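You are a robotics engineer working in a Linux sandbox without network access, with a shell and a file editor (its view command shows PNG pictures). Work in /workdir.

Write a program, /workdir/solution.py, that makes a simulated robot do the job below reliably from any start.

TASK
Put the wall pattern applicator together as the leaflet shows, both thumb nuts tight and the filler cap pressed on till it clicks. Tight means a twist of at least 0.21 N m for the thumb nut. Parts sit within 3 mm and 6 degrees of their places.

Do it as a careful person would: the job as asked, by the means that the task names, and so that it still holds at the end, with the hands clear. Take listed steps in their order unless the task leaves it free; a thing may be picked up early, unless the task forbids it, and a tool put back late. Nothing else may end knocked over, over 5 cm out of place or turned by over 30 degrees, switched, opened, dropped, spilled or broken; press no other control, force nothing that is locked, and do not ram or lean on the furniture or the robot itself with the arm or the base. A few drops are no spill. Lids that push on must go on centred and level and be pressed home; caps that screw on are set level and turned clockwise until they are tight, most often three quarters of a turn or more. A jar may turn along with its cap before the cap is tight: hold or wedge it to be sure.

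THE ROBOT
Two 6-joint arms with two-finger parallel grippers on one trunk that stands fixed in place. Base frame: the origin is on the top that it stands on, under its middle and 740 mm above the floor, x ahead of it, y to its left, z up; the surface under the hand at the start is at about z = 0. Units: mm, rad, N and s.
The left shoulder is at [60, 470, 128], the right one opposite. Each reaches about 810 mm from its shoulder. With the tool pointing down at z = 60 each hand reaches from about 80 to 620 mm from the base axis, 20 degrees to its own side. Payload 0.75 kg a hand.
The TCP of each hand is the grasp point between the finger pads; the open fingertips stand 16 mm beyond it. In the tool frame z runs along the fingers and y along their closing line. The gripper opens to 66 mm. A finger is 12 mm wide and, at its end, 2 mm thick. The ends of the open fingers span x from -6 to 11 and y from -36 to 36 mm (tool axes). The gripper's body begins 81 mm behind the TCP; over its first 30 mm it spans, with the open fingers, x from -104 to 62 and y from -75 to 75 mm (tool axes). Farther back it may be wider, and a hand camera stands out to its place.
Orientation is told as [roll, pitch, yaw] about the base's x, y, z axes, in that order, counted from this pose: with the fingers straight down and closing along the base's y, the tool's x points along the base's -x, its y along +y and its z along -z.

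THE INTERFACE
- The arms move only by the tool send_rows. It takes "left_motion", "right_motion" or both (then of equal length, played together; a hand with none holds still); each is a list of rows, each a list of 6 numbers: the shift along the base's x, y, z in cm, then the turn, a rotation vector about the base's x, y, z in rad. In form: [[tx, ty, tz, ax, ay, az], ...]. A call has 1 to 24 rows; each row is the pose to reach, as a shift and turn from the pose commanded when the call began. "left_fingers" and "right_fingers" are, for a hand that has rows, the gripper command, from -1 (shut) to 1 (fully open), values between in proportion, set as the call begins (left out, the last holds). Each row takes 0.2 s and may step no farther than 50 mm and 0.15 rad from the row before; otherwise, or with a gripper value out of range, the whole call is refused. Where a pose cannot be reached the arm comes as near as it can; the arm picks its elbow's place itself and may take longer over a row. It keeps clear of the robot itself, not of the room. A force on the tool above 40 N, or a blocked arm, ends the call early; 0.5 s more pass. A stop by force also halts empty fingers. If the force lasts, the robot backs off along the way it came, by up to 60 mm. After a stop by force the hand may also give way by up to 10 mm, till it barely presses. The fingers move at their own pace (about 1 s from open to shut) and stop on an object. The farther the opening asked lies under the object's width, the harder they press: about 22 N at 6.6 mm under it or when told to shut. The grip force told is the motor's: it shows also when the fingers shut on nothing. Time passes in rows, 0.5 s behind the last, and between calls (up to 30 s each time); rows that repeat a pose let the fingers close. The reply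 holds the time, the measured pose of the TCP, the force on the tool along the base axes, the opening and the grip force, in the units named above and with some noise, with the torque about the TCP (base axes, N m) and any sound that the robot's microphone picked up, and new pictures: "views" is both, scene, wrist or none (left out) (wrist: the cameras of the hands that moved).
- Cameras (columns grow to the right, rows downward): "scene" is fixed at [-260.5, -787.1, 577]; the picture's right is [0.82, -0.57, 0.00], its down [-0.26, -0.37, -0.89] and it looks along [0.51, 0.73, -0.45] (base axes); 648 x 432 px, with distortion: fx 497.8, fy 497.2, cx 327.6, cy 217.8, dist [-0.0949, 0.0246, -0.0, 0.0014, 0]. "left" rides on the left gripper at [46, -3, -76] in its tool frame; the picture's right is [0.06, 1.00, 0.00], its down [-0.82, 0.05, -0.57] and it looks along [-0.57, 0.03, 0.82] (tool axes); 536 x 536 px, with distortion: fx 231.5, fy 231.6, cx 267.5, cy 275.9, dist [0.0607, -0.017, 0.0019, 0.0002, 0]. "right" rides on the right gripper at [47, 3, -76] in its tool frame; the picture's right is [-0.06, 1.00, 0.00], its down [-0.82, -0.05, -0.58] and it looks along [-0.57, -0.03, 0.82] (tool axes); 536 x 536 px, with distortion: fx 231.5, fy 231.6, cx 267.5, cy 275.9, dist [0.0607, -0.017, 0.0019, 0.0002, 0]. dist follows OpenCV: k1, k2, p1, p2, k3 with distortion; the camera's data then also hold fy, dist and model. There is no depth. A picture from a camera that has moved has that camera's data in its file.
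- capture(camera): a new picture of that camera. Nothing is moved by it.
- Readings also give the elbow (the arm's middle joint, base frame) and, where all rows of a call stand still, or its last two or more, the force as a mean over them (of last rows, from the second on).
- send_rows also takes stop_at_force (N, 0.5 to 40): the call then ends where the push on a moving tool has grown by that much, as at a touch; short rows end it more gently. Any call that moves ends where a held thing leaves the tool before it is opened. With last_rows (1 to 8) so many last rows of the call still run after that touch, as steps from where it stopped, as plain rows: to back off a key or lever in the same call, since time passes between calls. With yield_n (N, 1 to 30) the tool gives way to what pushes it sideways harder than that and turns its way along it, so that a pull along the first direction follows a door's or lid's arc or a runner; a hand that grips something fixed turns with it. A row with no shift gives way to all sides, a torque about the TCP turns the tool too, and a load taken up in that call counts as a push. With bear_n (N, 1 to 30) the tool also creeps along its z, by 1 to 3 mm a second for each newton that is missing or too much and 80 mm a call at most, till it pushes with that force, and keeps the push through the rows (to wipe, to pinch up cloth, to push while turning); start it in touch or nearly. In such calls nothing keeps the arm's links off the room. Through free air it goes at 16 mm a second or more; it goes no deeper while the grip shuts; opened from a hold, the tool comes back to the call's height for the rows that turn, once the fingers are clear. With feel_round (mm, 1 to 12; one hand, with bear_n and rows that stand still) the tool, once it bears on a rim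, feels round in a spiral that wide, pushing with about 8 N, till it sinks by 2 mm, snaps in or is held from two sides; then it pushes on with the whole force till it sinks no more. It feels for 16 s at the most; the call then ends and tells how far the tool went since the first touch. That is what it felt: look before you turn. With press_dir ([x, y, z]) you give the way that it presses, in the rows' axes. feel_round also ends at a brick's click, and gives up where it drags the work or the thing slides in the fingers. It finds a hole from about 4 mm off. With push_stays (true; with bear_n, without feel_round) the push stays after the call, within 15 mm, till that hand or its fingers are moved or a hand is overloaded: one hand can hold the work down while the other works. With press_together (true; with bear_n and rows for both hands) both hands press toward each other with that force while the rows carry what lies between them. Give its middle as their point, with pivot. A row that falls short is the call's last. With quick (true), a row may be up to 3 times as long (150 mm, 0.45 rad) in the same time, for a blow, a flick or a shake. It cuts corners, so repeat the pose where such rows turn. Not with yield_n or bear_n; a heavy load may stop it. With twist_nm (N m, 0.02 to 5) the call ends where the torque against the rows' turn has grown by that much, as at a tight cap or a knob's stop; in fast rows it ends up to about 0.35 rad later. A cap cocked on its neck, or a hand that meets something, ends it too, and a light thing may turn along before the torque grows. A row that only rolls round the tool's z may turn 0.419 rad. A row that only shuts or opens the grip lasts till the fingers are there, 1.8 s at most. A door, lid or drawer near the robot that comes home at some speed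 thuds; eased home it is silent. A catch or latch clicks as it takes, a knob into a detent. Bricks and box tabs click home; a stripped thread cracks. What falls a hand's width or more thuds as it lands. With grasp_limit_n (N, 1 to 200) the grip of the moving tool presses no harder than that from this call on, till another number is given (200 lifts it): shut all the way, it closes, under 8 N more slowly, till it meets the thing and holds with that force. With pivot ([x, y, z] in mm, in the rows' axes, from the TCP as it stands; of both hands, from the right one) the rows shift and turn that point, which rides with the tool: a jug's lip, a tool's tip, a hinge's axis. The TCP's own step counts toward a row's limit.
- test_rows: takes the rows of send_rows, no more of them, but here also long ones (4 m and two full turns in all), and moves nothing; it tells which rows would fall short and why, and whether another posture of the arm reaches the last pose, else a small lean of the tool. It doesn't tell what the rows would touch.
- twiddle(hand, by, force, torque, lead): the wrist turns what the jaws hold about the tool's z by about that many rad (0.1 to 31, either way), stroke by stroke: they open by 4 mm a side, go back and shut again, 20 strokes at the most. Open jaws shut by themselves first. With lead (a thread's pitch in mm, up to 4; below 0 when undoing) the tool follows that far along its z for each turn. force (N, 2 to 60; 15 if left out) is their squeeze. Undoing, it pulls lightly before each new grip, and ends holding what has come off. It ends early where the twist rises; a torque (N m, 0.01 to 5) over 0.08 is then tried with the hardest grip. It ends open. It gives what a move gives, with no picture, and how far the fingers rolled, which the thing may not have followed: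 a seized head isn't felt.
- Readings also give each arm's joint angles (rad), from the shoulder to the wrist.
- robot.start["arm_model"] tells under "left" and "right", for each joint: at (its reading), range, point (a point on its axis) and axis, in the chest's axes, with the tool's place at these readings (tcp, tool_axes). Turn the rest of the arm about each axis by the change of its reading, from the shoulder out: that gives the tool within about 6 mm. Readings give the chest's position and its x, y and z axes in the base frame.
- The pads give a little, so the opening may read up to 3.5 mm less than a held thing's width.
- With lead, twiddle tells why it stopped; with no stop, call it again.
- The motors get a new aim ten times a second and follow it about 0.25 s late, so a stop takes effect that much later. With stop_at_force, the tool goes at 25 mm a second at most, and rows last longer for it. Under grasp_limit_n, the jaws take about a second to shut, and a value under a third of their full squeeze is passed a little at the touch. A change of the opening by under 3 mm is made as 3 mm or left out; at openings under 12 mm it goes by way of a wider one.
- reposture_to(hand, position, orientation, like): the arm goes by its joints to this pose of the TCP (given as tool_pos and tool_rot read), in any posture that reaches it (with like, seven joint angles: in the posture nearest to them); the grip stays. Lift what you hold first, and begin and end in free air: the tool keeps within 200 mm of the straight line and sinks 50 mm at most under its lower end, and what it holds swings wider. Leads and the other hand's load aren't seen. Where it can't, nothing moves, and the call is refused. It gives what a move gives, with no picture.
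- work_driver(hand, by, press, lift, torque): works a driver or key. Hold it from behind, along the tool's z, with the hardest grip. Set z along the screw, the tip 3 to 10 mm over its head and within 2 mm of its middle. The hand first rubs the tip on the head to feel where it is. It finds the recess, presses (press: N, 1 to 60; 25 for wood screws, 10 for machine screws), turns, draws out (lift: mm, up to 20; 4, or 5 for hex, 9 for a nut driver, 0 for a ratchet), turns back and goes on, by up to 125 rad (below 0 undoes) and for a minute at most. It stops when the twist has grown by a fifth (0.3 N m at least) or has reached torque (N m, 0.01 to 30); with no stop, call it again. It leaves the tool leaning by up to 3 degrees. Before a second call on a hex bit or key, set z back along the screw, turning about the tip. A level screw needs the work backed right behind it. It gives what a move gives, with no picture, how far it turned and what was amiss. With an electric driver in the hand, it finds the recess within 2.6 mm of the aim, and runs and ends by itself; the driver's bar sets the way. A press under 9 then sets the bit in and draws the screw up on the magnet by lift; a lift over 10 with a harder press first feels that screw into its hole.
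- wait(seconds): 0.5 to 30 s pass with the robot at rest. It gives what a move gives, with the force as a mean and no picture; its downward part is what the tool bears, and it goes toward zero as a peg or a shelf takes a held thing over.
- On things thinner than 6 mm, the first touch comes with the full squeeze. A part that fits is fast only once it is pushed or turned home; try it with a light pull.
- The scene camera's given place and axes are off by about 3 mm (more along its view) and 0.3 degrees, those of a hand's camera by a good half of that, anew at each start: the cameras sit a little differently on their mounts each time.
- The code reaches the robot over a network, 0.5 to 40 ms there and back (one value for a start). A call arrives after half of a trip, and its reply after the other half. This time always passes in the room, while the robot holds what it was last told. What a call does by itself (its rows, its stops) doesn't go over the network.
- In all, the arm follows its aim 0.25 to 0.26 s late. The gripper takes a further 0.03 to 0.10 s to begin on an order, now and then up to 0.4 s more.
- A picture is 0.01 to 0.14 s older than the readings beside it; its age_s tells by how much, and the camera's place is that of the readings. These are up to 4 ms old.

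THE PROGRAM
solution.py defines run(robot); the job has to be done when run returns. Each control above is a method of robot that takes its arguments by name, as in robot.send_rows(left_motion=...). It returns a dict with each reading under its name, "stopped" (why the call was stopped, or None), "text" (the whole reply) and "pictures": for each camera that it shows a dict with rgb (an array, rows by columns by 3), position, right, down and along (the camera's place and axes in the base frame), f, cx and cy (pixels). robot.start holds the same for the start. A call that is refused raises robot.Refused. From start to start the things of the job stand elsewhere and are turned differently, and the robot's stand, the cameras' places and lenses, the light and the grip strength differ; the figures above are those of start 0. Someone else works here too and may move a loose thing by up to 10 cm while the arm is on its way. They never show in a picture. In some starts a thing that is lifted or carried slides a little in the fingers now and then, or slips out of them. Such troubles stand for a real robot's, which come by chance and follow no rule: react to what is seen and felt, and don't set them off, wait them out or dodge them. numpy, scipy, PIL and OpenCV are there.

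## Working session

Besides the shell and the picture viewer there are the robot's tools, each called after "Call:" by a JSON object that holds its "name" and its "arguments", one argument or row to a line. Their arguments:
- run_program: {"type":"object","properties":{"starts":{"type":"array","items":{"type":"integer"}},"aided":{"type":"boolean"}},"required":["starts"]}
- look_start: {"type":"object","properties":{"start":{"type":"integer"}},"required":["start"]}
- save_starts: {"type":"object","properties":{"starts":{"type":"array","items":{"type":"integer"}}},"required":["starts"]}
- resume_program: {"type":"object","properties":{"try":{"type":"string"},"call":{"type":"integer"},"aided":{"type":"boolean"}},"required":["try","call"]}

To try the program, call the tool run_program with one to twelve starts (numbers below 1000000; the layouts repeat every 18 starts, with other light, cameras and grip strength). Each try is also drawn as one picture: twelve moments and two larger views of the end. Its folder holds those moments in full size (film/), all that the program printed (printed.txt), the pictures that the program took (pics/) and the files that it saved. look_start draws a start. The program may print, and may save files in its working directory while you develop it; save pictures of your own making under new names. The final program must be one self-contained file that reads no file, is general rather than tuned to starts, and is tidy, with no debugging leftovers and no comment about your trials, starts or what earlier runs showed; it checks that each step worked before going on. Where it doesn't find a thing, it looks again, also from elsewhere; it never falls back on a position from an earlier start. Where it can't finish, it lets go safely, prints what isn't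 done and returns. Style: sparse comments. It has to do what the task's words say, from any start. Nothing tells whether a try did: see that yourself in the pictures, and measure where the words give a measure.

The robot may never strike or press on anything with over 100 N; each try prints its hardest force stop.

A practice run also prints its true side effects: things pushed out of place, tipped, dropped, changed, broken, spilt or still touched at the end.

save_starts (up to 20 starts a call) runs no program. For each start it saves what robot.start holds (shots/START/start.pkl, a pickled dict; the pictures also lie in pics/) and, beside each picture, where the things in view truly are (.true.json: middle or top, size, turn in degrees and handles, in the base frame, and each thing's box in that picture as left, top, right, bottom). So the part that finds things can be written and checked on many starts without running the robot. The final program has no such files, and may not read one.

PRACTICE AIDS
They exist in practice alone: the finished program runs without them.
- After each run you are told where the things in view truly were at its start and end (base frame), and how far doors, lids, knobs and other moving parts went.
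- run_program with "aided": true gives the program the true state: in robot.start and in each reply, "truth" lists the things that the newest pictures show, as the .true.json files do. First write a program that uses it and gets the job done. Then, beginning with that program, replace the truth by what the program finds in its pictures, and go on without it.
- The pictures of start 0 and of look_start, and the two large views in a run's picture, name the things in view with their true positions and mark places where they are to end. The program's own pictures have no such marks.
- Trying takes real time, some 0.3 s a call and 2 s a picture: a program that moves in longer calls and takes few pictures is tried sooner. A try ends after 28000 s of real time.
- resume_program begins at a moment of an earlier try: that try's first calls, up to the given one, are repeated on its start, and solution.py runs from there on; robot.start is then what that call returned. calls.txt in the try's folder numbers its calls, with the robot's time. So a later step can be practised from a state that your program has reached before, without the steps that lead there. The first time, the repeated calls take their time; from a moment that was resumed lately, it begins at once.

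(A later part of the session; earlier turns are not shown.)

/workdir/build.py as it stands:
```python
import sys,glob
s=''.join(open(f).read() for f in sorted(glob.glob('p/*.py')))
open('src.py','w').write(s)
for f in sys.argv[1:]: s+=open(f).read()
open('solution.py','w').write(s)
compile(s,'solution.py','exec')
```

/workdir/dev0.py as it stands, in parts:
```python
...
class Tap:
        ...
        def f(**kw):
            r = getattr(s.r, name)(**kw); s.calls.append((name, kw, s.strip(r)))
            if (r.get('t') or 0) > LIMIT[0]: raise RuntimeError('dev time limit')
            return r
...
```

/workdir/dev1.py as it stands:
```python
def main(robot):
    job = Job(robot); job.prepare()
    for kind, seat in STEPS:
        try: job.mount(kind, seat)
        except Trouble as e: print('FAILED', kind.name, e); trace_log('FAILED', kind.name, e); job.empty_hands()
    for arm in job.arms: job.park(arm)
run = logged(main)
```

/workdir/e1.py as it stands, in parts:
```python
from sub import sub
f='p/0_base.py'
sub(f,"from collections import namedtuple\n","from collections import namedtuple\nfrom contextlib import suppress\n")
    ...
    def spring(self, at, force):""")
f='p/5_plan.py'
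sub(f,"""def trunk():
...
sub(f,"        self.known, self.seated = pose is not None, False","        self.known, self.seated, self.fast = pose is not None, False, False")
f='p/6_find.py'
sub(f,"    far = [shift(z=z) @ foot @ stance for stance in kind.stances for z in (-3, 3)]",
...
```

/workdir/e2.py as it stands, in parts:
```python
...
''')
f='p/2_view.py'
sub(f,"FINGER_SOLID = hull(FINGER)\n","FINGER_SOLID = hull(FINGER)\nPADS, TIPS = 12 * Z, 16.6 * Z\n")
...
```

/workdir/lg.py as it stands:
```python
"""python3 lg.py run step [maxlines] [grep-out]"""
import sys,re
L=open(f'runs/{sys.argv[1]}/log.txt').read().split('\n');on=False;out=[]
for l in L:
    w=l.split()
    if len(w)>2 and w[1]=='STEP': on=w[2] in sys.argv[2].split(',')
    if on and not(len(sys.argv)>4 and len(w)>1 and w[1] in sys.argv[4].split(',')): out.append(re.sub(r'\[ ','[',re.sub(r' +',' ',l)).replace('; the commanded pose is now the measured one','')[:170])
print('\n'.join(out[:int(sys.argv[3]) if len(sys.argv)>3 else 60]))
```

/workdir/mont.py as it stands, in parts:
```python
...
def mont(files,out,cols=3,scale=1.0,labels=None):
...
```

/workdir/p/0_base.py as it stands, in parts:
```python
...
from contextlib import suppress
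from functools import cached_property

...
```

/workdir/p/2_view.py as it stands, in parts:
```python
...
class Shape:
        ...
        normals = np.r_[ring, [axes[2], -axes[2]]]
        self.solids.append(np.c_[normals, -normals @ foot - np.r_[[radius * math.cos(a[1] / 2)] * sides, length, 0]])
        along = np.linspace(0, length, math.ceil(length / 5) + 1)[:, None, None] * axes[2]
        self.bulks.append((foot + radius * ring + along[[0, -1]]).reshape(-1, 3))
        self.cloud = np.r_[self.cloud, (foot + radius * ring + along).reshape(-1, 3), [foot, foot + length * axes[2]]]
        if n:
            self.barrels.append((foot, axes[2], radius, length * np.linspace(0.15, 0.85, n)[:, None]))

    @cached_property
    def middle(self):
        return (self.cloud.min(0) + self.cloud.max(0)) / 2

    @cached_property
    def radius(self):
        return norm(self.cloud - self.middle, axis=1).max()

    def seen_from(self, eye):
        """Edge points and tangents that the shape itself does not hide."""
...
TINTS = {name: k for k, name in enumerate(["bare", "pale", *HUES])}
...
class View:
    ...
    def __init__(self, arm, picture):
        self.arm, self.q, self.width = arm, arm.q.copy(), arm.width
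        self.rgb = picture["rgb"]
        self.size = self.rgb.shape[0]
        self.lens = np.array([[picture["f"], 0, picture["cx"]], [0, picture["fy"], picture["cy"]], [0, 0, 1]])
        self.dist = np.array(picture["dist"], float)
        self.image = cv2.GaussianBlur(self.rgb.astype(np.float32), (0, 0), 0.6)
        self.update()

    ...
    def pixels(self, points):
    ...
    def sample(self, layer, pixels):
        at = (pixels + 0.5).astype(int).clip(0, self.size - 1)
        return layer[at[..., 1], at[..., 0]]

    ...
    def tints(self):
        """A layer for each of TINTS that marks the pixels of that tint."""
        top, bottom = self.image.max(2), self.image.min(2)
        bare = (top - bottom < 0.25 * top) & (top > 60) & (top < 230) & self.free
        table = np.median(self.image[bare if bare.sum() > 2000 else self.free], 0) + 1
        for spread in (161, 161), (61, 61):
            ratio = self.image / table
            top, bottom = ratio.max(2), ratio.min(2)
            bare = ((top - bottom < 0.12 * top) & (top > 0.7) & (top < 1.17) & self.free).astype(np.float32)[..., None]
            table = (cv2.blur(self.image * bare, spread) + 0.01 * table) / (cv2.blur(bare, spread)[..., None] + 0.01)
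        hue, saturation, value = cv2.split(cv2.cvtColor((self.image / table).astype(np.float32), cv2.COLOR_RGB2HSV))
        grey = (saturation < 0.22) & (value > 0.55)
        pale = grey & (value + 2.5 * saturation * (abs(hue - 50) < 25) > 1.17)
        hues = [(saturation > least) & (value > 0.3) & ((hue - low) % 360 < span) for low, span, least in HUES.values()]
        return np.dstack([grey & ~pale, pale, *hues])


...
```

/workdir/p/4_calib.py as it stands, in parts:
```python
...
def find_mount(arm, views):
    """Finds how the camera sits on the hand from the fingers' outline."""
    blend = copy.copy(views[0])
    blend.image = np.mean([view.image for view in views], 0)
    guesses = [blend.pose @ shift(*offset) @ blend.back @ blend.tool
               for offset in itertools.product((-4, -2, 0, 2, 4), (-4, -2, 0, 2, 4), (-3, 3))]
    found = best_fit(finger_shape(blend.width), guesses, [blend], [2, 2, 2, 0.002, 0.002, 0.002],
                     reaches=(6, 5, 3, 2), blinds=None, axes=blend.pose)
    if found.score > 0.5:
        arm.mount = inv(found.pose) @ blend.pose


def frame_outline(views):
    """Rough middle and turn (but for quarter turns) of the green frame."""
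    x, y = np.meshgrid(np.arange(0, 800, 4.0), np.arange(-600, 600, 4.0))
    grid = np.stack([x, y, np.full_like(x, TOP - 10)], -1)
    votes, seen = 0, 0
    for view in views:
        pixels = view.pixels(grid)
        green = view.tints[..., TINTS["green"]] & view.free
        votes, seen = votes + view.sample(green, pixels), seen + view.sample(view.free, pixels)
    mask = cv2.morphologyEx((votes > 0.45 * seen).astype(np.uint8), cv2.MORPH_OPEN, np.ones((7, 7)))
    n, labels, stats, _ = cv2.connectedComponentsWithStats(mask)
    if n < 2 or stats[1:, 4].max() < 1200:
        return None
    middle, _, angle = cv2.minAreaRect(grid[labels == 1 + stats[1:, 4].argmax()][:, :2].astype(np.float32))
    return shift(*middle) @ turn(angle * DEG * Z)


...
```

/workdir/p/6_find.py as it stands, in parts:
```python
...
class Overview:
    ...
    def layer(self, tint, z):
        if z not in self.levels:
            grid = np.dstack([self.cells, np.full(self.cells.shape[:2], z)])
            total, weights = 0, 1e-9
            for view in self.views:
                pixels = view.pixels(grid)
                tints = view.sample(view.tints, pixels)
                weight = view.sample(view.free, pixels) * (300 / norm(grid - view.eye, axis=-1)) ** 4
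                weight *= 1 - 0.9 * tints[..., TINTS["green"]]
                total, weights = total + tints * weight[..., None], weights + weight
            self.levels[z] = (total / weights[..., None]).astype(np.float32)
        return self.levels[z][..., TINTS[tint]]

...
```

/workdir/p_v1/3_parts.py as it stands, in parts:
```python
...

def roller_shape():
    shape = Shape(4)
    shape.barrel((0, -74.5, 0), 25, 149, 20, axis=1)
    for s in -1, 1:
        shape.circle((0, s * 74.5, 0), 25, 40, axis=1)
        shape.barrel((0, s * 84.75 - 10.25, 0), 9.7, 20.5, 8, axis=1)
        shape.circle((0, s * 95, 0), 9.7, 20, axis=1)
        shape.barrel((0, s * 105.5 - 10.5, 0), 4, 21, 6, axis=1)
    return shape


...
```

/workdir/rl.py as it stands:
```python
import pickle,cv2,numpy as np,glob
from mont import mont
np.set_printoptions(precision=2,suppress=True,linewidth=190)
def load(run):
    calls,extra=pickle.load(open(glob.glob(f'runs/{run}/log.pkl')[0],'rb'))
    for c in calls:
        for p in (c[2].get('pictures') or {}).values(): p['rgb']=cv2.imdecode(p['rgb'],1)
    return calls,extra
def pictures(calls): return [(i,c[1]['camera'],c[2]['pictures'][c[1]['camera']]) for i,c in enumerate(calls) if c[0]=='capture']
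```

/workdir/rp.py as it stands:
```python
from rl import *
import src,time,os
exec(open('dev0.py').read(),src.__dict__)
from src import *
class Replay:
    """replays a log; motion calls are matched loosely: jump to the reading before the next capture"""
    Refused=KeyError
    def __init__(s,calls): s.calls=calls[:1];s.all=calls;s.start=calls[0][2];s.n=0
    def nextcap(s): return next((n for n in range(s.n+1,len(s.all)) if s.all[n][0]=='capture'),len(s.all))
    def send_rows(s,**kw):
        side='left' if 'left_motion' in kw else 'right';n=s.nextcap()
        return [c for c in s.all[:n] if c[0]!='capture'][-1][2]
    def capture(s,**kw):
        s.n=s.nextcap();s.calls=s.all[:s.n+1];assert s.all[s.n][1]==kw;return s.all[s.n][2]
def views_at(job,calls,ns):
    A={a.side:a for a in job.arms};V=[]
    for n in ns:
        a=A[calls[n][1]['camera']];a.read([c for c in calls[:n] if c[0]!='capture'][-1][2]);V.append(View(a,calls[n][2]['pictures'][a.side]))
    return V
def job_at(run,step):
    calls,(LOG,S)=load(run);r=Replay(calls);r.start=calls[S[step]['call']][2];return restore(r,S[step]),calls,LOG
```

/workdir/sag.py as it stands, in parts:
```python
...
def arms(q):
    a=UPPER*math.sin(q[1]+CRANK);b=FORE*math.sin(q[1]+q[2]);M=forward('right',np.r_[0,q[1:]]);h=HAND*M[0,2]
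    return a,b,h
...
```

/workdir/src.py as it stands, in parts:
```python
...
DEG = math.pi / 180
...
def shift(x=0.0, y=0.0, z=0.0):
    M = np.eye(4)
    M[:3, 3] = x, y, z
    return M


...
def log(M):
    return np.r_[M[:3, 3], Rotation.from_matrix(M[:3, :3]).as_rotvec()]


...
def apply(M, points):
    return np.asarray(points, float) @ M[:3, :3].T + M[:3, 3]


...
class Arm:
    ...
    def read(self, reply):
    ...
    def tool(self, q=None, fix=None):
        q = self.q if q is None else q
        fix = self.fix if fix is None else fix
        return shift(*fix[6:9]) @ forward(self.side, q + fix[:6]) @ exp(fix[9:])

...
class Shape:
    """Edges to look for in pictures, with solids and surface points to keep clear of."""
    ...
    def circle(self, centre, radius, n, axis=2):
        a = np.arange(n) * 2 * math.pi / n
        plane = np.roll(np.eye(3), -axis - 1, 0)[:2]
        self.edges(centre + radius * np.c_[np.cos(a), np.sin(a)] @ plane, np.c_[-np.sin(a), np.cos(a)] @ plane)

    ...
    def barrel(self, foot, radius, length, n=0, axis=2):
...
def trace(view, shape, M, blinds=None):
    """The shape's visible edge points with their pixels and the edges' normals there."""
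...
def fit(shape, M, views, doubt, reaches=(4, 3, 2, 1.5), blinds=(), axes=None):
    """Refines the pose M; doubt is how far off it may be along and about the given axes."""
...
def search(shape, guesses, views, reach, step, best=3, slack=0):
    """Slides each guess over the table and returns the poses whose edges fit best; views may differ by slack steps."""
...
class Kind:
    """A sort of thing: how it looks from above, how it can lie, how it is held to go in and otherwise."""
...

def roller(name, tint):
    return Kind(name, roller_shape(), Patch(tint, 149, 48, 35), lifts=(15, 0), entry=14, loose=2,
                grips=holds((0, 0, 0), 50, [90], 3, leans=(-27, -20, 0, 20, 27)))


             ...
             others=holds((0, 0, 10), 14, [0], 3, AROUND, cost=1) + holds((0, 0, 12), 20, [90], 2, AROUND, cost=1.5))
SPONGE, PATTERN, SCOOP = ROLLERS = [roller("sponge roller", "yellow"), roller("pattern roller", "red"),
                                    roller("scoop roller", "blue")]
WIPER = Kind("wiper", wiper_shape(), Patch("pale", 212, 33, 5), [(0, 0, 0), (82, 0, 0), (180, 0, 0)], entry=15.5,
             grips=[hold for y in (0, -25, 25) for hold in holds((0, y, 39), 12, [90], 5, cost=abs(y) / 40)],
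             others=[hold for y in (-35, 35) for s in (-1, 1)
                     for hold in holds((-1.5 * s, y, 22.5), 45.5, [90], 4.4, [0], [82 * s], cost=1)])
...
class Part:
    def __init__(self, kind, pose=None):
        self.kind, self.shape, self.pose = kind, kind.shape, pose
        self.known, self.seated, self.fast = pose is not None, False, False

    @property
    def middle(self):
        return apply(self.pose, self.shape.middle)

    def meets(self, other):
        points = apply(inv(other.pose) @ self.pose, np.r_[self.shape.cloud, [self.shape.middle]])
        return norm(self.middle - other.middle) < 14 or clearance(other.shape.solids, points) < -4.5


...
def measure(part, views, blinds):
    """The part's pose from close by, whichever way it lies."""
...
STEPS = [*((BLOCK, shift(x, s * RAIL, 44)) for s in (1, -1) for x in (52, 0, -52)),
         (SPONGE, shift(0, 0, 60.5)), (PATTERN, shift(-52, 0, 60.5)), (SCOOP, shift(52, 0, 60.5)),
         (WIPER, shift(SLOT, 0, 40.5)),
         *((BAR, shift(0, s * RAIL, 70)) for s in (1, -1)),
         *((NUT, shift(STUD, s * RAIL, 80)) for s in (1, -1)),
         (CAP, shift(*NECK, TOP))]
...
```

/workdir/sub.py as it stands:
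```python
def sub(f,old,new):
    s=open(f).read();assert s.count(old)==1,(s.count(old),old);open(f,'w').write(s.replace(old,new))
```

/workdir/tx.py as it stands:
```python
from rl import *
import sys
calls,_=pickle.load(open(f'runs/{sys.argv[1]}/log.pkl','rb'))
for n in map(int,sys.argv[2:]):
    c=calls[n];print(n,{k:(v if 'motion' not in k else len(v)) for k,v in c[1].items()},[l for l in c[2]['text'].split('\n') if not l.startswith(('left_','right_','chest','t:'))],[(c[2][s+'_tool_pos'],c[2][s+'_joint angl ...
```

```bash
cd /workdir && python3 - <<'EOF'
from sub import sub
sub('p/3_parts.py','''def roller_shape():
    shape = Shape(4)
    shape.barrel((0, -74.5, 0), 25, 149, 20, axis=1)
    for s in -1, 1:
        shape.circle((0, s * 74.5, 0), 25, 40, axis=1)
        shape.barrel((0, s * 84.75 - 10.25, 0), 9.7, 20.5, 8, axis=1)
        shape.circle((0, s * 95, 0), 9.7, 20, axis=1)
        shape.barrel((0, s * 105.5 - 10.5, 0), 4, 21, 6, axis=1)
    return shape
''','''def roller_shape(radius, end):
    shape = Shape(4)
    shape.barrel((0, 4 - end, 0), radius, 2 * end - 8, 20, axis=1)
    shape.barrel((0, -end, 0), 24.8, 2 * end, axis=1)
    for s in -1, 1:
        shape.circle((0, s * end, 0), 24.8, 40, axis=1)
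        shape.barrel((0, s * 83 - 8, 0), 9.9, 16, 8, axis=1)
        shape.circle((0, s * 75, 0), 9.9, 16, axis=1)
        shape.circle((0, s * 95, 0), 6.2, 12, axis=1)
        shape.barrel((0, s * 105.5 - 10.5, 0), 3.8, 21, 4, axis=1)
    return shape
''')
sub('p/3_parts.py','''def roller(name, tint):
    return Kind(name, roller_shape(), Patch''','''def roller(name, tint, radius, end):
    return Kind(name, roller_shape(radius, end), Patch''')
sub('p/3_parts.py','''[roller("sponge roller", "yellow"), roller("pattern roller", "red"),
                                    roller("scoop roller", "blue")]''','''[roller("sponge roller", "yellow", 25.15, 73.8),
                                    roller("pattern roller", "red", 25.15, 74.4),
                                    roller("scoop roller", "blue", 25.6, 73.6)]''')
EOF
python3 build.py dev0.py dev1.py; cat > m17.py <<'EOF'
from rp import *
import sys
D=pickle.load(open('v/rollers.pkl','rb'))
for run,step,pose,blinds,V,T,lp,fr in D:
    if step!=int(sys.argv[1]): continue
    for v in V: v.image=cv2.GaussianBlur(v.rgb.astype(np.float32),(0,0),.6)
    part=Part(STEPS[step][0],pose);f=measure(part,V[:2],blinds)
    f1=measure(part,V[:1],blinds)
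    F=[]
    for y in range(-16,17,4):
        M=search(part.shape,[f.pose@shift(0,y,z) for z in (-4,-2,0,2,4)],V[:2],2,1,1)[0]
        g=fit(part.shape,M,V[:2],[4,4,4,.005,.005,.2],(4,3,2,1.5),blinds,shift(*apply(M,part.shape.middle)))
        if abs(g.pose[1,3]-f.pose[1,3])>3: F.append((round(g.score,2),round(float(g.pose[1,3]-f.pose[1,3]),1)))
    print(run[4:],step,'%.2f/%d'%(f.score,f.count),'err',f.pose[:3,3]-T,'stock',pose[:3,3]-T,'one',f1.pose[:3,3]-T,'rival',*max(F))
EOF
(echo 6;echo 7;echo 8) | OMP_NUM_THREADS=1 xargs -P2 -n1 python3 m17.py 2>&1 | tail -40
```

```text
Traceback (most recent call last):
  File "/workdir/m17.py", line 1, in <module>
    from rp import *
  File "/workdir/rp.py", line 2, in <module>
    import src,time,os
  File "/workdir/src.py", line 918, in <module>
    SPONGE, PATTERN, SCOOP = ROLLERS = [roller("sponge roller", "yellow"), roller("pattern roller", "red"),
                                        ~~~~~~^^^^^^^^^^^^^^^^^^^^^^^^^^^
  File "/workdir/src.py", line 911, in roller
    return Kind(name, roller_shape(), Patch(tint, 149, 48, 35), lifts=(15, 0), entry=14, loose=2,
                      ~~~~~~~~~~~~^^
TypeError: roller_shape() missing 2 required positional arguments: 'radius' and 'end'
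Traceback (most recent call last):
  File "/workdir/m17.py", line 1, in <module>
    from rp import *
  File "/workdir/rp.py", line 2, in <module>
    import src,time,os
  File "/workdir/src.py", line 918, in <module>
    SPONGE, PATTERN, SCOOP = ROLLERS = [roller("sponge roller", "yellow"), roller("pattern roller", "red"),
                                        ~~~~~~^^^^^^^^^^^^^^^^^^^^^^^^^^^
  File "/workdir/src.py", line 911, in roller
    return Kind(name, roller_shape(), Patch(tint, 149, 48, 35), lifts=(15, 0), entry=14, loose=2,
                      ~~~~~~~~~~~~^^
TypeError: roller_shape() missing 2 required positional arguments: 'radius' and 'end'
Traceback (most recent call last):
  File "/workdir/m17.py", line 1, in <module>
    from rp import *
  File "/workdir/rp.py", line 2, in <module>
    import src,time,os
  File "/workdir/src.py", line 918, in <module>
    SPONGE, PATTERN, SCOOP = ROLLERS = [roller("sponge roller", "yellow"), roller("pattern roller", "red"),
                                        ~~~~~~^^^^^^^^^^^^^^^^^^^^^^^^^^^
  File "/workdir/src.py", line 911, in roller
    return Kind(name, roller_shape(), Patch(tint, 149, 48, 35), lifts=(15, 0), entry=14, loose=2,
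                      ~~~~~~~~~~~~^^
TypeError: roller_shape() missing 2 required positional arguments: 'radius' and 'end'Traceback (most recent call last):
  File "<stdin>", line 23, in <module>
  File "/workdir/sub.py", line 2, in sub
    s=open(f).read();assert s.count(old)==1,(s.count(old),old);open(f,'w').write(s.replace(old,new))
                            ^^^^^^^^^^^^^^^
AssertionError: (0, 'def roller(name, tint):\n    return Kind(name, roller_shape(), Patch')
```

```bash
cd /workdir && python3 - <<'EOF'
from sub import sub
sub('p/5_plan.py','''def roller(name, tint):
    return Kind(name, roller_shape(), Patch''','''def roller(name, tint, radius, end):
    return Kind(name, roller_shape(radius, end), Patch''')
sub('p/5_plan.py','''[roller("sponge roller", "yellow"), roller("pattern roller", "red"),
                                    roller("scoop roller", "blue")]''','''[roller("sponge roller", "yellow", 25.15, 73.8),
                                    roller("pattern roller", "red", 25.15, 74.4),
                                    roller("scoop roller", "blue", 25.6, 73.6)]''')
EOF
python3 build.py dev0.py dev1.py; (echo 6;echo 7;echo 8) | OMP_NUM_THREADS=1 xargs -P2 -n1 python3 m17.py 2>&1 | tail -40
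```

```text
start198 6 0.87/206 err [-1.76 -3.52 -0.65] stock [-1.07 -3.54 -0.13] one [-1.86 -3.67 -1.26] rival 0.58 -3.4
start205 6 0.86/249 err [ 1.53 -1.28  0.38] stock [ 1.49 -1.58 -0.11] one [ 1.42 -1.29  0.29] rival 0.52 19.4
start206 6 0.90/207 err [ 5.03  1.06 -2.37] stock [ 5.57  0.72 -0.11] one [ 4.84  0.96 -2.93] rival 0.68 -3.1
start207 6 0.81/195 err [-3.69 -0.22  0.15] stock [-2.97 -0.2  -0.05] one [-3.95 -0.57 -0.48] rival 0.7 3.2
start210 6 0.86/203 err [2.05 1.52 2.49] stock [ 1.68  1.48 -0.03] one [2.04 1.46 2.47] rival 0.65 -3.3
start212 6 0.80/202 err [ 4.67 -3.34  1.58] stock [ 4.38 -3.88 -0.11] one [ 4.42 -3.35  1.59] rival 0.6 3.4
start0 6 0.88/207 err [-1.92 -3.41 -0.63] stock [-1.51 -3.93 -0.13] one [-2.08 -3.53 -0.96] rival 0.63 -3.1
start1 6 0.90/208 err [-2.47 -2.09  0.13] stock [-2.38 -2.52 -0.13] one [-2.61 -2.15 -0.15] rival 0.63 -3.4
start3 6 0.86/211 err [-3.19  1.33  0.08] stock [-3.81  1.23 -0.15] one [-3.19  1.31  0.13] rival 0.67 -3.0
start5 6 0.89/210 err [-2.12  0.26 -1.21] stock [-1.59 -0.58 -0.18] one [-2.35  0.12 -1.42] rival 0.65 -3.1
start9 6 0.82/194 err [-4.89 -0.57 -0.91] stock [-4.32 -0.63 -0.1 ] one [-4.8  -0.63 -1.1 ] rival 0.63 -5.1
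start16 6 0.78/243 err [-3.18  2.88  0.99] stock [-3.56  2.9   0.04] one [-3.15  2.78  1.43] rival 0.5 -7.9
start198 7 0.74/233 err [-1.49 -3.6  -1.33] stock [-2.05  0.09  0.03] one [-1.47 -3.49 -2.28] rival 0.49 4.6
start205 7 0.72/228 err [ 2.03 -1.36 -0.46] stock [ 2.41 -0.7  -0.16] one [ 1.79 -1.34 -0.85] rival 0.49 12.3
start206 7 0.69/227 err [ 5.63  0.36 -2.74] stock [ 5.06  0.49 -0.06] one [ 5.43  0.42 -3.59] rival 0.47 4.5
start207 7 0.66/197 err [-4.24 -1.47 -1.43] stock [-3.97 -0.22 -0.1 ] one [-4.27 -1.55 -1.91] rival 0.49 5.1
start210 7 0.74/216 err [1.96 0.84 0.38] stock [ 3.4  -0.66 -0.04] one [1.45 0.66 0.34] rival 0.49 3.8
start212 7 0.72/214 err [ 4.68 -3.11 -0.21] stock [ 5.93 -5.17 -0.03] one [ 4.55 -3.27 -0.1 ] rival 0.45 11.5
start0 7 0.80/225 err [-1.52 -3.53 -1.41] stock [-2.11 -3.45 -0.04] one [-1.59 -3.49 -1.82] rival 0.53 3.3
start1 7 0.72/232 err [-2.06 -2.57 -0.61] stock [-2.41 -0.94 -0.04] one [-2.28 -2.76 -1.31] rival 0.5 4.4
start3 7 0.74/210 err [-3.02  0.89 -0.95] stock [-3.54  0.34 -0.07] one [-3.39  0.72 -1.26] rival 0.61 3.2
start5 7 0.76/229 err [-1.53 -0.44 -1.81] stock [-2.18  1.1  -0.1 ] one [-1.75 -0.47 -2.26] rival 0.51 4.4
start9 7 0.73/194 err [-4.42 -1.4  -0.92] stock [-4.44 -0.51 -0.06] one [-4.66 -1.66 -2.17] rival 0.5 4.9
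start16 7 0.67/191 err [-3.69  2.74 -0.21] stock [-1.68  0.7  -0.09] one [-3.75  2.92 -0.94] rival 0.49 -5.0
start198 8 0.83/209 err [-1.97 -2.32  0.45] stock [-2.63 -3.28 -0.05] one [-2.06 -2.36 -0.1 ] rival 0.53 -4.4
start205 8 0.86/214 err [ 1.39 -0.37  0.23] stock [ 1.99 -1.55 -0.06] one [ 1.47 -0.35  0.48] rival 0.66 3.9
start206 8 0.82/208 err [ 4.66  0.95 -0.88] stock [ 5.23  0.29 -0.02] one [ 4.58  0.95 -1.31] rival 0.56 3.9
start207 8 0.77/182 err [-4.28 -0.69  0.43] stock [-1.68 -1.67 -0.06] one [-4.17 -0.64  0.6 ] rival 0.63 4.5
start210 8 0.76/210 err [ 1.78 -0.28  0.96] stock [ 0.79 -0.35 -0.04] one [ 2.17 -0.24  1.36] rival 0.56 -4.8
start212 8 0.85/206 err [ 4.67 -2.45  1.17] stock [ 3.94 -2.94 -0.1 ] one [ 4.84 -2.47  1.23] rival 0.59 -4.6
start0 8 0.77/207 err [-2.29 -2.43  0.45] stock [-1.35 -3.86 -0.04] one [-2.48 -2.46 -0.2 ] rival 0.56 3.7
start1 8 0.75/199 err [-2.57 -1.75  0.19] stock [-1.68 -2.22 -0.06] one [-2.62 -1.37  0.68] rival 0.51 9.8
start3 8 0.85/206 err [-3.51  1.06  0.23] stock [-3.28 -0.2  -0.04] one [-3.4   1.06  0.27] rival 0.58 4.0
start5 8 0.83/206 err [-2.09 -0.35  0.26] stock [-2.26 -1.39 -0.03] one [-2.14 -0.37 -0.01] rival 0.55 -4.1
start9 8 0.79/179 err [-5.13 -0.66 -0.  ] stock [-3.38 -3.24  0.05] one [-4.95 -0.3   0.63] rival 0.66 3.7
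start16 8 0.79/242 err [-3.48  0.87  0.8 ] stock [-2.57 -0.59 -0.1 ] one [-3.61  0.59  0.73] rival 0.48 -14.2
```

```bash
cd /workdir; python3 lg.py 027_start214 5 34; python3 tx.py 027_start214 251 321 | cut -c1-400; sed -n '318,326p' runs/027_start214/calls.txt
```

```text
235 STEP 5 bearing block t 492.60
235 plan bearing block False right [-0.17 -0. -0.99] 0.89 [120. 100. 0.] [0. 0. 1.]
241 pick bearing block score 0.82/291 [0.01 0.06 1.3 -0.12 -0.2 0.07]
241 last 0.83 131 [31.71 -77.92 1.33] bearing block [29.0, -75.0, 13.0] yaw 68.0 tilt 0
241 plan bearing block False right [-0.18 -0. -0.98] 0.43 [120. 100. 0.] [0. 0. 1.]
248 gripped 13.20 33.00 [-0.13 1.96 0.66 -0. -0. 0. ] [-0.5 -0.2 3.4]
251 TROUBLE bearing block the arm fell short
321 TROUBLE bearing block row 1 steps farther than a row can; nothing moved
321 TROUBLE bearing block row 1 steps farther than a row can; nothing moved
321 TROUBLE bearing block row 1 steps farther than a row can; nothing moved
321 TROUBLE bearing block row 1 steps farther than a row can; nothing moved
321 TROUBLE bearing block row 1 steps farther than a row can; nothing moved
321 TROUBLE bearing block row 1 steps farther than a row can; nothing moved
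321 TROUBLE bearing block row 1 steps farther than a row can; nothing moved
321 FAILED bearing block row 1 steps farther than a row can; nothing moved
251 {'right_motion': 24} ['right hand out of reach, approached as far as the arm can: row 5 (row 5: the arm is stretched; short by 33.0 mm and 0.07 rad)', "right joints allow a turn about the tool's z of: [3.665, -2.269]"] [([74.6, -283.4, 661.4], [1.693, -0.372, 0.0, 0.545, -0.19, 1.724, -0.728])]
321 {'right_motion': 5} ["right joints allow a turn about the tool's z of: [2.269, -3.665]", 'heard: thud, thud'] [([425.3, -305.6, 409.6], [3.047, -1.744, 0.0, 1.587, -1.566, 1.686, 0.651])]
318 641.5 s send_rows
319 642.6 s send_rows
320 643.7 s send_rows
321 645.5 s send_rows
```

```bash
cd /workdir && python3 - <<'EOF'
from rp import *
job,calls,LOG=job_at('027_start214',5);arm=job.arms[1]
for n in list(range(248,262))+[270,280,290,300,310,318,319,320,321]:
    nm,kw,r=calls[n]
    if nm=='capture': continue
    arm.read(r);print(n,len(kw.get('right_motion',[])),arm.tool()[:3,3],arm.tool()[:3,2],arm.q,arm.width,arm.force,r['stopped'],'reach' in r['text'], kw['right_motion'][-1] if n<254 else '')
print(np.array(calls[251][1]['right_motion']))
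print(np.array(calls[250][1]['right_motion']))
EOF
```

```text
248 1 [ 31.11 -79.9   27.43] [-0.16  0.07 -0.98] [ 1.55  0.27  1.94  0.22  0.92 -1.33] 13.2 [-0.5 -0.2  3.4] None False [0.0, 0.0, 0.0, 0.0, 0.0, 0.0]
249 5 [ 33.35 -80.06  51.39] [-0.16  0.07 -0.98] [ 1.54  0.22  1.91  0.21  0.99 -1.31] 13.2 [ 0.2 -0.6 -2.1] None False [0.025092043425509303, 0.4293067266411569, 3.5641999479767272, 0.02832053707908567, -0.0013977690028122395, -0.0028044022163299905]
250 24 [  58.34 -364.12  688.22] [ 0.05  0.99 -0.13] [ 1.42 -0.57  0.64  0.09  1.67 -0.9 ] 13.2 [ 0.2  0.3 -2.8] None False [2.4155741879047534, -28.922443774895566, 61.71767030324779, 1.3160310483511042, 0.026602444373137888, -0.39825810230614234]
251 24 [  73.09 -282.35  671.49] [ 0.06  0.96 -0.27] [ 1.69 -0.37  0.55 -0.19  1.72 -0.73] 13.2 [ 1.1 -1.1 -3.8] None True [6.597663568954028, 44.5348087083348, -48.393168729968366, -1.1278433628450442, 0.7152729172189112, -0.6142891360393827]
252 1 [  73.09 -282.84  671.92] [ 0.06  0.96 -0.27] [ 1.69 -0.37  0.54 -0.18  1.72 -0.73] 13.2 [ 0.2 -0.1 -3.4] None False [0.0, 0.0, 0.0, 0.0, 8.515171789619427e-18, 4.021991336907295e-17]
253 24 [ 403.19 -299.31  545.09] [ 0.16  0.97 -0.16] [ 3.06 -1.25  1.1  -1.68  1.76  0.59] 13.2 [ 1.2 -0.8  2.6] None True [33.9759650519692, 7.492533232956743, -24.645252824779185, -0.059235418595210525, 1.5628254920056894, -0.6672400585700408]
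254 24 [ 406.16 -298.51  543.05] [ 0.14  0.98 -0.14] [ 3.06 -1.27  1.1  -1.66  1.74  0.6 ] 13.2 [-0.5 -0.1 -0.3] None True 
255 24 [ 405.56 -297.46  546.36] [ 0.11  0.99 -0.11] [ 3.06 -1.27  1.09 -1.62  1.72  0.59] 13.2 [ 0.6 -0.7  2.9] None True 
256 4 [ 405.64 -297.44  544.68] [ 0.11  0.99 -0.11] [ 3.06 -1.28  1.1  -1.62  1.72  0.6 ] 13.2 [ 1.8 -0.2  3.5] None False 
257 4 [ 404.31 -297.29  543.27] [ 0.1   0.99 -0.11] [ 3.06 -1.29  1.11 -1.62  1.72  0.6 ] 13.2 [2.1 0.3 2.7] None False 
258 4 [ 404.21 -297.28  540.63] [ 0.11  0.99 -0.11] [ 3.06 -1.3   1.13 -1.62  1.72  0.61] 13.2 [-0.3  0.2  2.5] None False 
259 4 [ 402.6  -297.15  540.23] [ 0.1   0.99 -0.11] [ 3.06 -1.3   1.14 -1.62  1.72  0.61] 13.2 [1.1 0.8 3.9] None False 
260 4 [ 404.37 -297.27  537.65] [ 0.1   0.99 -0.11] [ 3.06 -1.31  1.14 -1.62  1.72  0.61] 13.2 [1.7 0.2 3.9] None False 
261 4 [ 403.12 -297.16  534.92] [ 0.1   0.99 -0.11] [ 3.06 -1.32  1.16 -1.61  1.72  0.62] 13.2 [1.5 0.1 3.4] None False 
270 4 [ 402.74 -297.75  513.73] [ 0.1   0.99 -0.11] [ 3.06 -1.41  1.28 -1.61  1.72  0.66] 13.2 [0.8 0.5 2.5] None False 
280 4 [ 402.72 -297.71  488.51] [ 0.1   0.99 -0.11] [ 3.06 -1.5   1.4  -1.6   1.72  0.69] 13.2 [ 0.8 -0.8  2.7] None False 
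290 4 [ 403.65 -297.77  463.8 ] [ 0.1   0.99 -0.11] [ 3.06 -1.58  1.5  -1.6   1.72  0.7 ] 13.2 [ 1.2 -0.9  2.5] None False 
300 4 [ 403.   -297.74  437.8 ] [ 0.1   0.99 -0.11] [ 3.06 -1.67  1.6  -1.6   1.72  0.72] 13.2 [ 1.1 -0.1  3. ] None False 
310 4 [ 402.39 -297.69  412.35] [ 0.1   0.99 -0.11] [ 3.06 -1.75  1.69 -1.6   1.72  0.73] 13.2 [2.1 0.  2.1] None False 
318 4 [ 402.3  -297.68  397.97] [ 0.1   0.99 -0.11] [ 3.06 -1.8   1.74 -1.6   1.72  0.73] 13.2 [1.4 0.2 2.8] None False 
319 4 [ 401.74 -297.64  398.02] [ 0.1   0.99 -0.11] [ 3.06 -1.8   1.74 -1.6   1.72  0.73] 13.2 [0.9 0.7 1.7] None True 
320 1 [ 401.98 -297.7   397.3 ] [ 0.1   0.99 -0.11] [ 3.06 -1.8   1.74 -1.6   1.72  0.73] 26.4 [ 1.  -0.7  0.8] None False 
321 5 [ 425.85 -301.79  418.69] [ 0.07  0.99 -0.07] [ 3.05 -1.74  1.59 -1.57  1.69  0.65] 26.4 [-1.1  0.  -2.6] None False 
[[ -0.1   -1.58   0.58   0.04   0.    -0.01]
 [  0.35   1.62   0.1   -0.02   0.05  -0.02]
 [  0.79   4.92  -0.73  -0.08   0.1   -0.03]
 [  1.22   8.16  -1.77  -0.14   0.14  -0.04]
 [  1.65  11.33  -3.01  -0.2    0.18  -0.06]
 [  2.07  14.42  -4.44  -0.26   0.23  -0.08]
 [  2.49  17.42  -6.07  -0.33   0.27  -0.1 ]
 [  2.89  20.31  -7.87  -0.39   0.31  -0.12]
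 [  3.28  23.12  -9.86  -0.45   0.35  -0.15]
 [  3.67  25.8  -12.04  -0.51   0.39  -0.17]
 [  4.03  28.35 -14.37  -0.57   0.43  -0.2 ]
 [  4.38  30.75 -16.87  -0.63   0.47  -0.24]
 [  4.72  32.99 -19.52  -0.69   0.5   -0.27]
 [  5.03  35.07 -22.3   -0.75   0.54  -0.31]
 [  5.33  36.97 -25.22  -0.81   0.57  -0.35]
 [  5.6   38.69 -28.25  -0.87   0.6   -0.39]
 [  5.85  40.21 -31.39  -0.93   0.63  -0.44]
 [  6.07  41.54 -34.63  -0.99   0.65  -0.48]
 [  6.27  42.66 -37.94  -1.04   0.68  -0.53]
 [  6.45  43.58 -41.33  -1.1    0.7   -0.59]
 [  6.52  43.95 -43.01  -1.13   0.71  -0.61]
 [  6.55  44.09 -43.74  -1.14   0.72  -0.62]
 [  6.55  44.13 -45.59  -1.13   0.71  -0.61]
 [  6.6   44.53 -48.39  -1.13   0.72  -0.61]]
[[  0.05  -0.11   2.66  -0.    -0.     0.  ]
 [  0.06  -0.2    5.4   -0.    -0.     0.  ]
 [  0.06  -0.29   8.15  -0.    -0.     0.  ]
 [  0.07  -0.39  10.89  -0.    -0.     0.  ]
 [  0.08  -0.5   13.62  -0.    -0.01   0.  ]
 [  0.09  -0.61  16.35  -0.    -0.01   0.  ]
 [  0.1   -0.68  17.82  -0.    -0.01   0.  ]
 [  0.63  -0.46  21.74   0.09  -0.01  -0.03]
 [  0.98  -0.52  25.03   0.17  -0.02  -0.05]
 [  1.31  -0.88  28.3    0.25  -0.03  -0.08]
 [  1.61  -1.51  31.53   0.34  -0.03  -0.1 ]
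 [  1.89  -2.41  34.66   0.42  -0.03  -0.13]
 [  2.14  -3.56  37.72   0.5   -0.04  -0.15]
 [  2.35  -4.96  40.67   0.57  -0.04  -0.18]
 [  2.53  -6.57  43.49   0.65  -0.04  -0.2 ]
 [  2.68  -8.38  46.17   0.73  -0.03  -0.23]
 [  2.79 -10.41  48.72   0.8   -0.03  -0.25]
 [  2.85 -12.62  51.11   0.88  -0.03  -0.27]
 [  2.88 -15.    53.34   0.95  -0.02  -0.3 ]
 [  2.87 -17.55  55.39   1.03  -0.01  -0.32]
 [  2.81 -20.22  57.27   1.1   -0.    -0.34]
 [  2.72 -23.02  58.95   1.17   0.    -0.36]
 [  2.59 -25.93  60.44   1.24   0.01  -0.38]
 [  2.42 -28.92  61.72   1.32   0.03  -0.4 ]]
```

```bash
cd /workdir && cat > m18.py <<'EOF'
from rp import *
import glob
D=[]
for p in sorted(glob.glob('runs/02[47]_*/log.pkl')):
    run=p.split('/')[1]
    try: job,calls,LOG=job_at(run,9)
    except Exception as e: continue
    part=job.parts[9]
    ns=[e[0] for e in LOG if e[1]=='pick' and e[2]=='wiper']
    for n in ns[:1]+([362] if run=='027_start205' else []):
        c=[k for k in range(n+1) if calls[k][0]=='capture'][-2:]
        T=[t for c in calls[:n+1] for t in c[2].get('truth',[]) if t['name']=='paint wiper'][-1]
        V=views_at(job,calls,c)
        for v in V: v.image=None;v.arm.robot=None
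        D.append((run,part.pose,job.blinds(part),V,T))
pickle.dump(D,open('v/wipers.pkl','wb'));print(len(D))
EOF
python3 m18.py 2>&1 | tail -5; cat > m19.py <<'EOF'
from rp import *
D=pickle.load(open('v/wipers.pkl','rb'));ims=[]
for run,pose,blinds,V,T in D:
    for v in V: v.image=cv2.GaussianBlur(v.rgb.astype(np.float32),(0,0),.6)
    part=Part(WIPER,pose);f=measure(part,V,blinds)
    print(run[4:],'%.2f/%d'%(f.score,f.count),apply(f.pose,part.shape.middle)-T['centre'],'tilt %.0f'%(math.acos(f.pose[2,2])/DEG),T['tilt'],'stock',part.middle-T['centre'])
    if run in ('027_start205','027_start206','027_start207'):
      for v in V[:1]:
        im=cv2.resize((255*(v.rgb[:420,118:418,::-1]/255)**.6).astype('u1'),None,fx=1.5,fy=1.5)
        for p in trace(v,part.shape,f.pose,blinds)[1]: cv2.circle(im,tuple(((p-[118,0])*1.5).round().astype(int)),1,(0,0,255),-1)
        ims.append(im)
mont(ims,'v/a.png',4)
EOF
python3 m19.py 2>&1 | tail -20
```

```text
13
start0 0.89/207 [-5.63 -3.12 -3.89] tilt 0 2 stock [-6.79 -5.86  0.02]
start1 0.75/437 [-4.74 -4.02 -5.65] tilt 80 81 stock [-5.99 -5.6  -0.42]
start16 0.75/435 [ 7.26 -0.33  0.72] tilt 82 81 stock [ 6.   -1.22 -0.32]
start3 0.79/435 [-1.02  3.49 -0.79] tilt 80 81 stock [-0.77  3.89 -0.28]
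start5 0.72/232 [-0.36  1.79 -4.87] tilt 0 2 stock [-1.92 -2.03 -0.04]
start9 0.73/394 [-6.3  -1.45 -0.17] tilt 82 81 stock [-5.5  -1.08 -0.38]
start198 0.74/232 [-6.1  -4.46 -1.78] tilt 0 2 stock [-5.93 -5.57 -0.02]
start205 0.63/380 [-1.68 -2.61  1.99] tilt 91 81 stock [ 0.46 -1.16 -0.36]
start205 0.58/432 [-1.11 -1.37  0.97] tilt 80 81 stock [ 0.46 -1.16 -0.36]
start206 0.68/422 [ 2.96 -0.27 -5.09] tilt 82 81 stock [ 1.52 -3.84 -0.54]
start207 0.72/422 [-7.05 -1.51 -0.21] tilt 82 81 stock [-6.64 -1.03 -0.32]
start210 0.66/201 [7.41 1.16 0.59] tilt 0 2 stock [7.74 2.1  0.1 ]
start212 0.83/206 [-0.73 -1.72 -2.91] tilt 0 2 stock [-0.56 -4.47  0.02]
```

View /workdir/v/a.png

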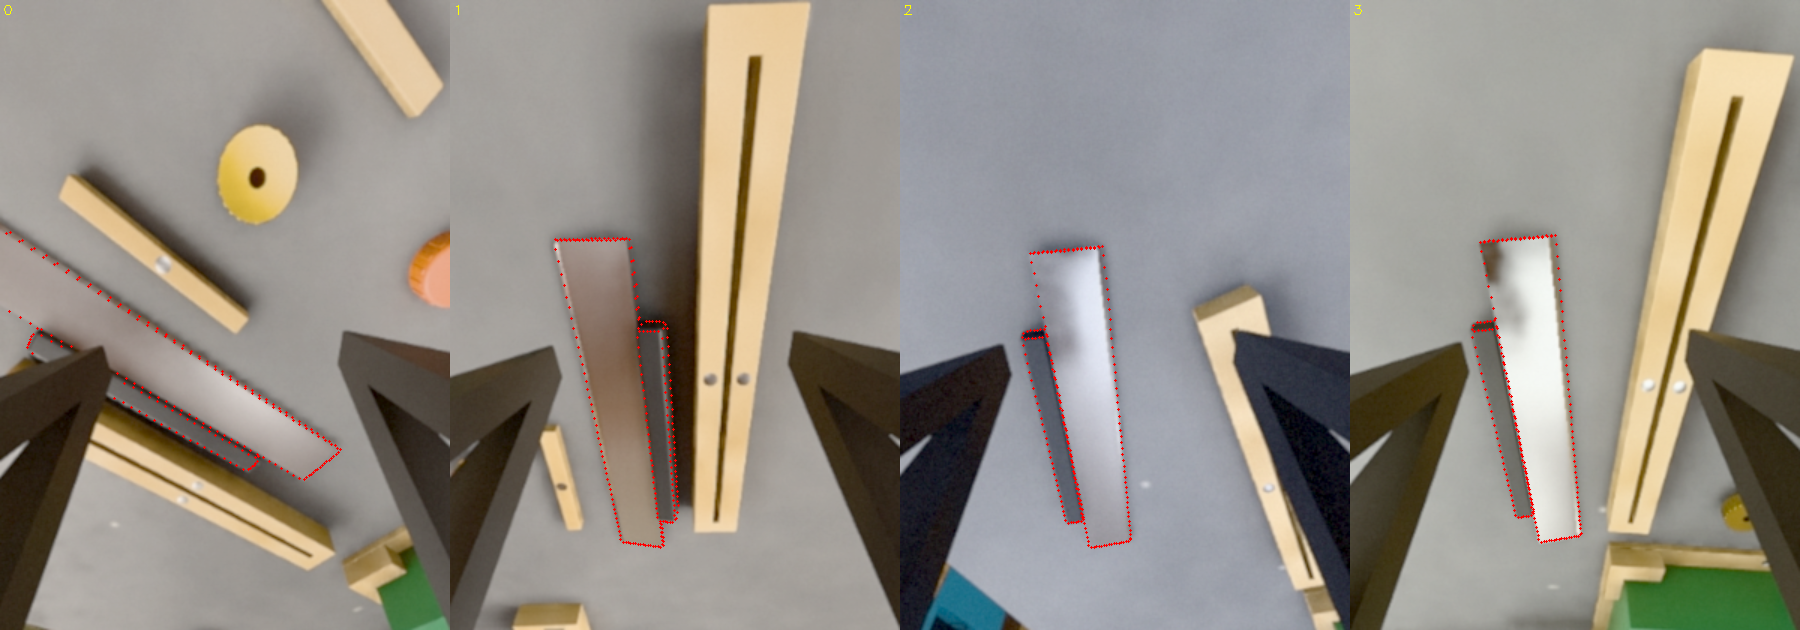

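```bash
cd /workdir && python3 - <<'EOF'
from sub import sub
sub('p/0_base.py','from functools import cached_property','from functools import cached_property, lru_cache')
sub('p/2_view.py','''        self.image = cv2.GaussianBlur(self.rgb.astype(np.float32), (0, 0), 0.6)
''','')
sub('p/2_view.py','''    @cached_property
    def free(self):''','''    @property
    @lru_cache(8)
    def image(self):
        return cv2.GaussianBlur(self.rgb.astype(np.float32), (0, 0), 0.6)

    @cached_property
    def free(self):''')
sub('p/2_view.py','''    @cached_property
    def contrast(self):''','''    @property
    @lru_cache(12)
    def contrast(self):''')
sub('p/2_view.py','''        """A layer for each of TINTS that marks the pixels of that tint."""''','''        """For each pixel, a bit for each of TINTS that it has."""''')
sub('p/2_view.py','''        return np.dstack([grey & ~pale, pale, *hues])
''','''        return np.packbits(np.dstack([grey & ~pale, pale, *hues]), axis=-1)

    def tints_at(self, pixels):
        return np.unpackbits(self.sample(self.tints, pixels), axis=-1)
''')
sub('p/2_view.py','''        return layer[at[..., 1], at[..., 0]]''','''        return layer[at[..., 1], at[..., 0]]''')
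sub('p/4_calib.py','''    blend.image = np.mean([view.image for view in views], 0)''','''    blend.rgb = np.mean([view.rgb for view in views], 0)''')
sub('p/4_calib.py','''        pixels = view.pixels(grid)
        green = view.tints[..., TINTS["green"]] & view.free
        votes, seen = votes + view.sample(green, pixels), seen + view.sample(view.free, pixels)''','''        pixels = view.pixels(grid)
        free = view.sample(view.free, pixels)
        votes, seen = votes + free * view.tints_at(pixels)[..., TINTS["green"]], seen + free''')
sub('p/6_find.py','''tints = view.sample(view.tints, pixels)''','''tints = view.tints_at(pixels)''')
EOF
python3 build.py dev0.py dev1.py; python3 m20.py 2>&1 | tail -3
```

```text
['188744', '188744']
['361532', '316872'] 39.015095710754395
```

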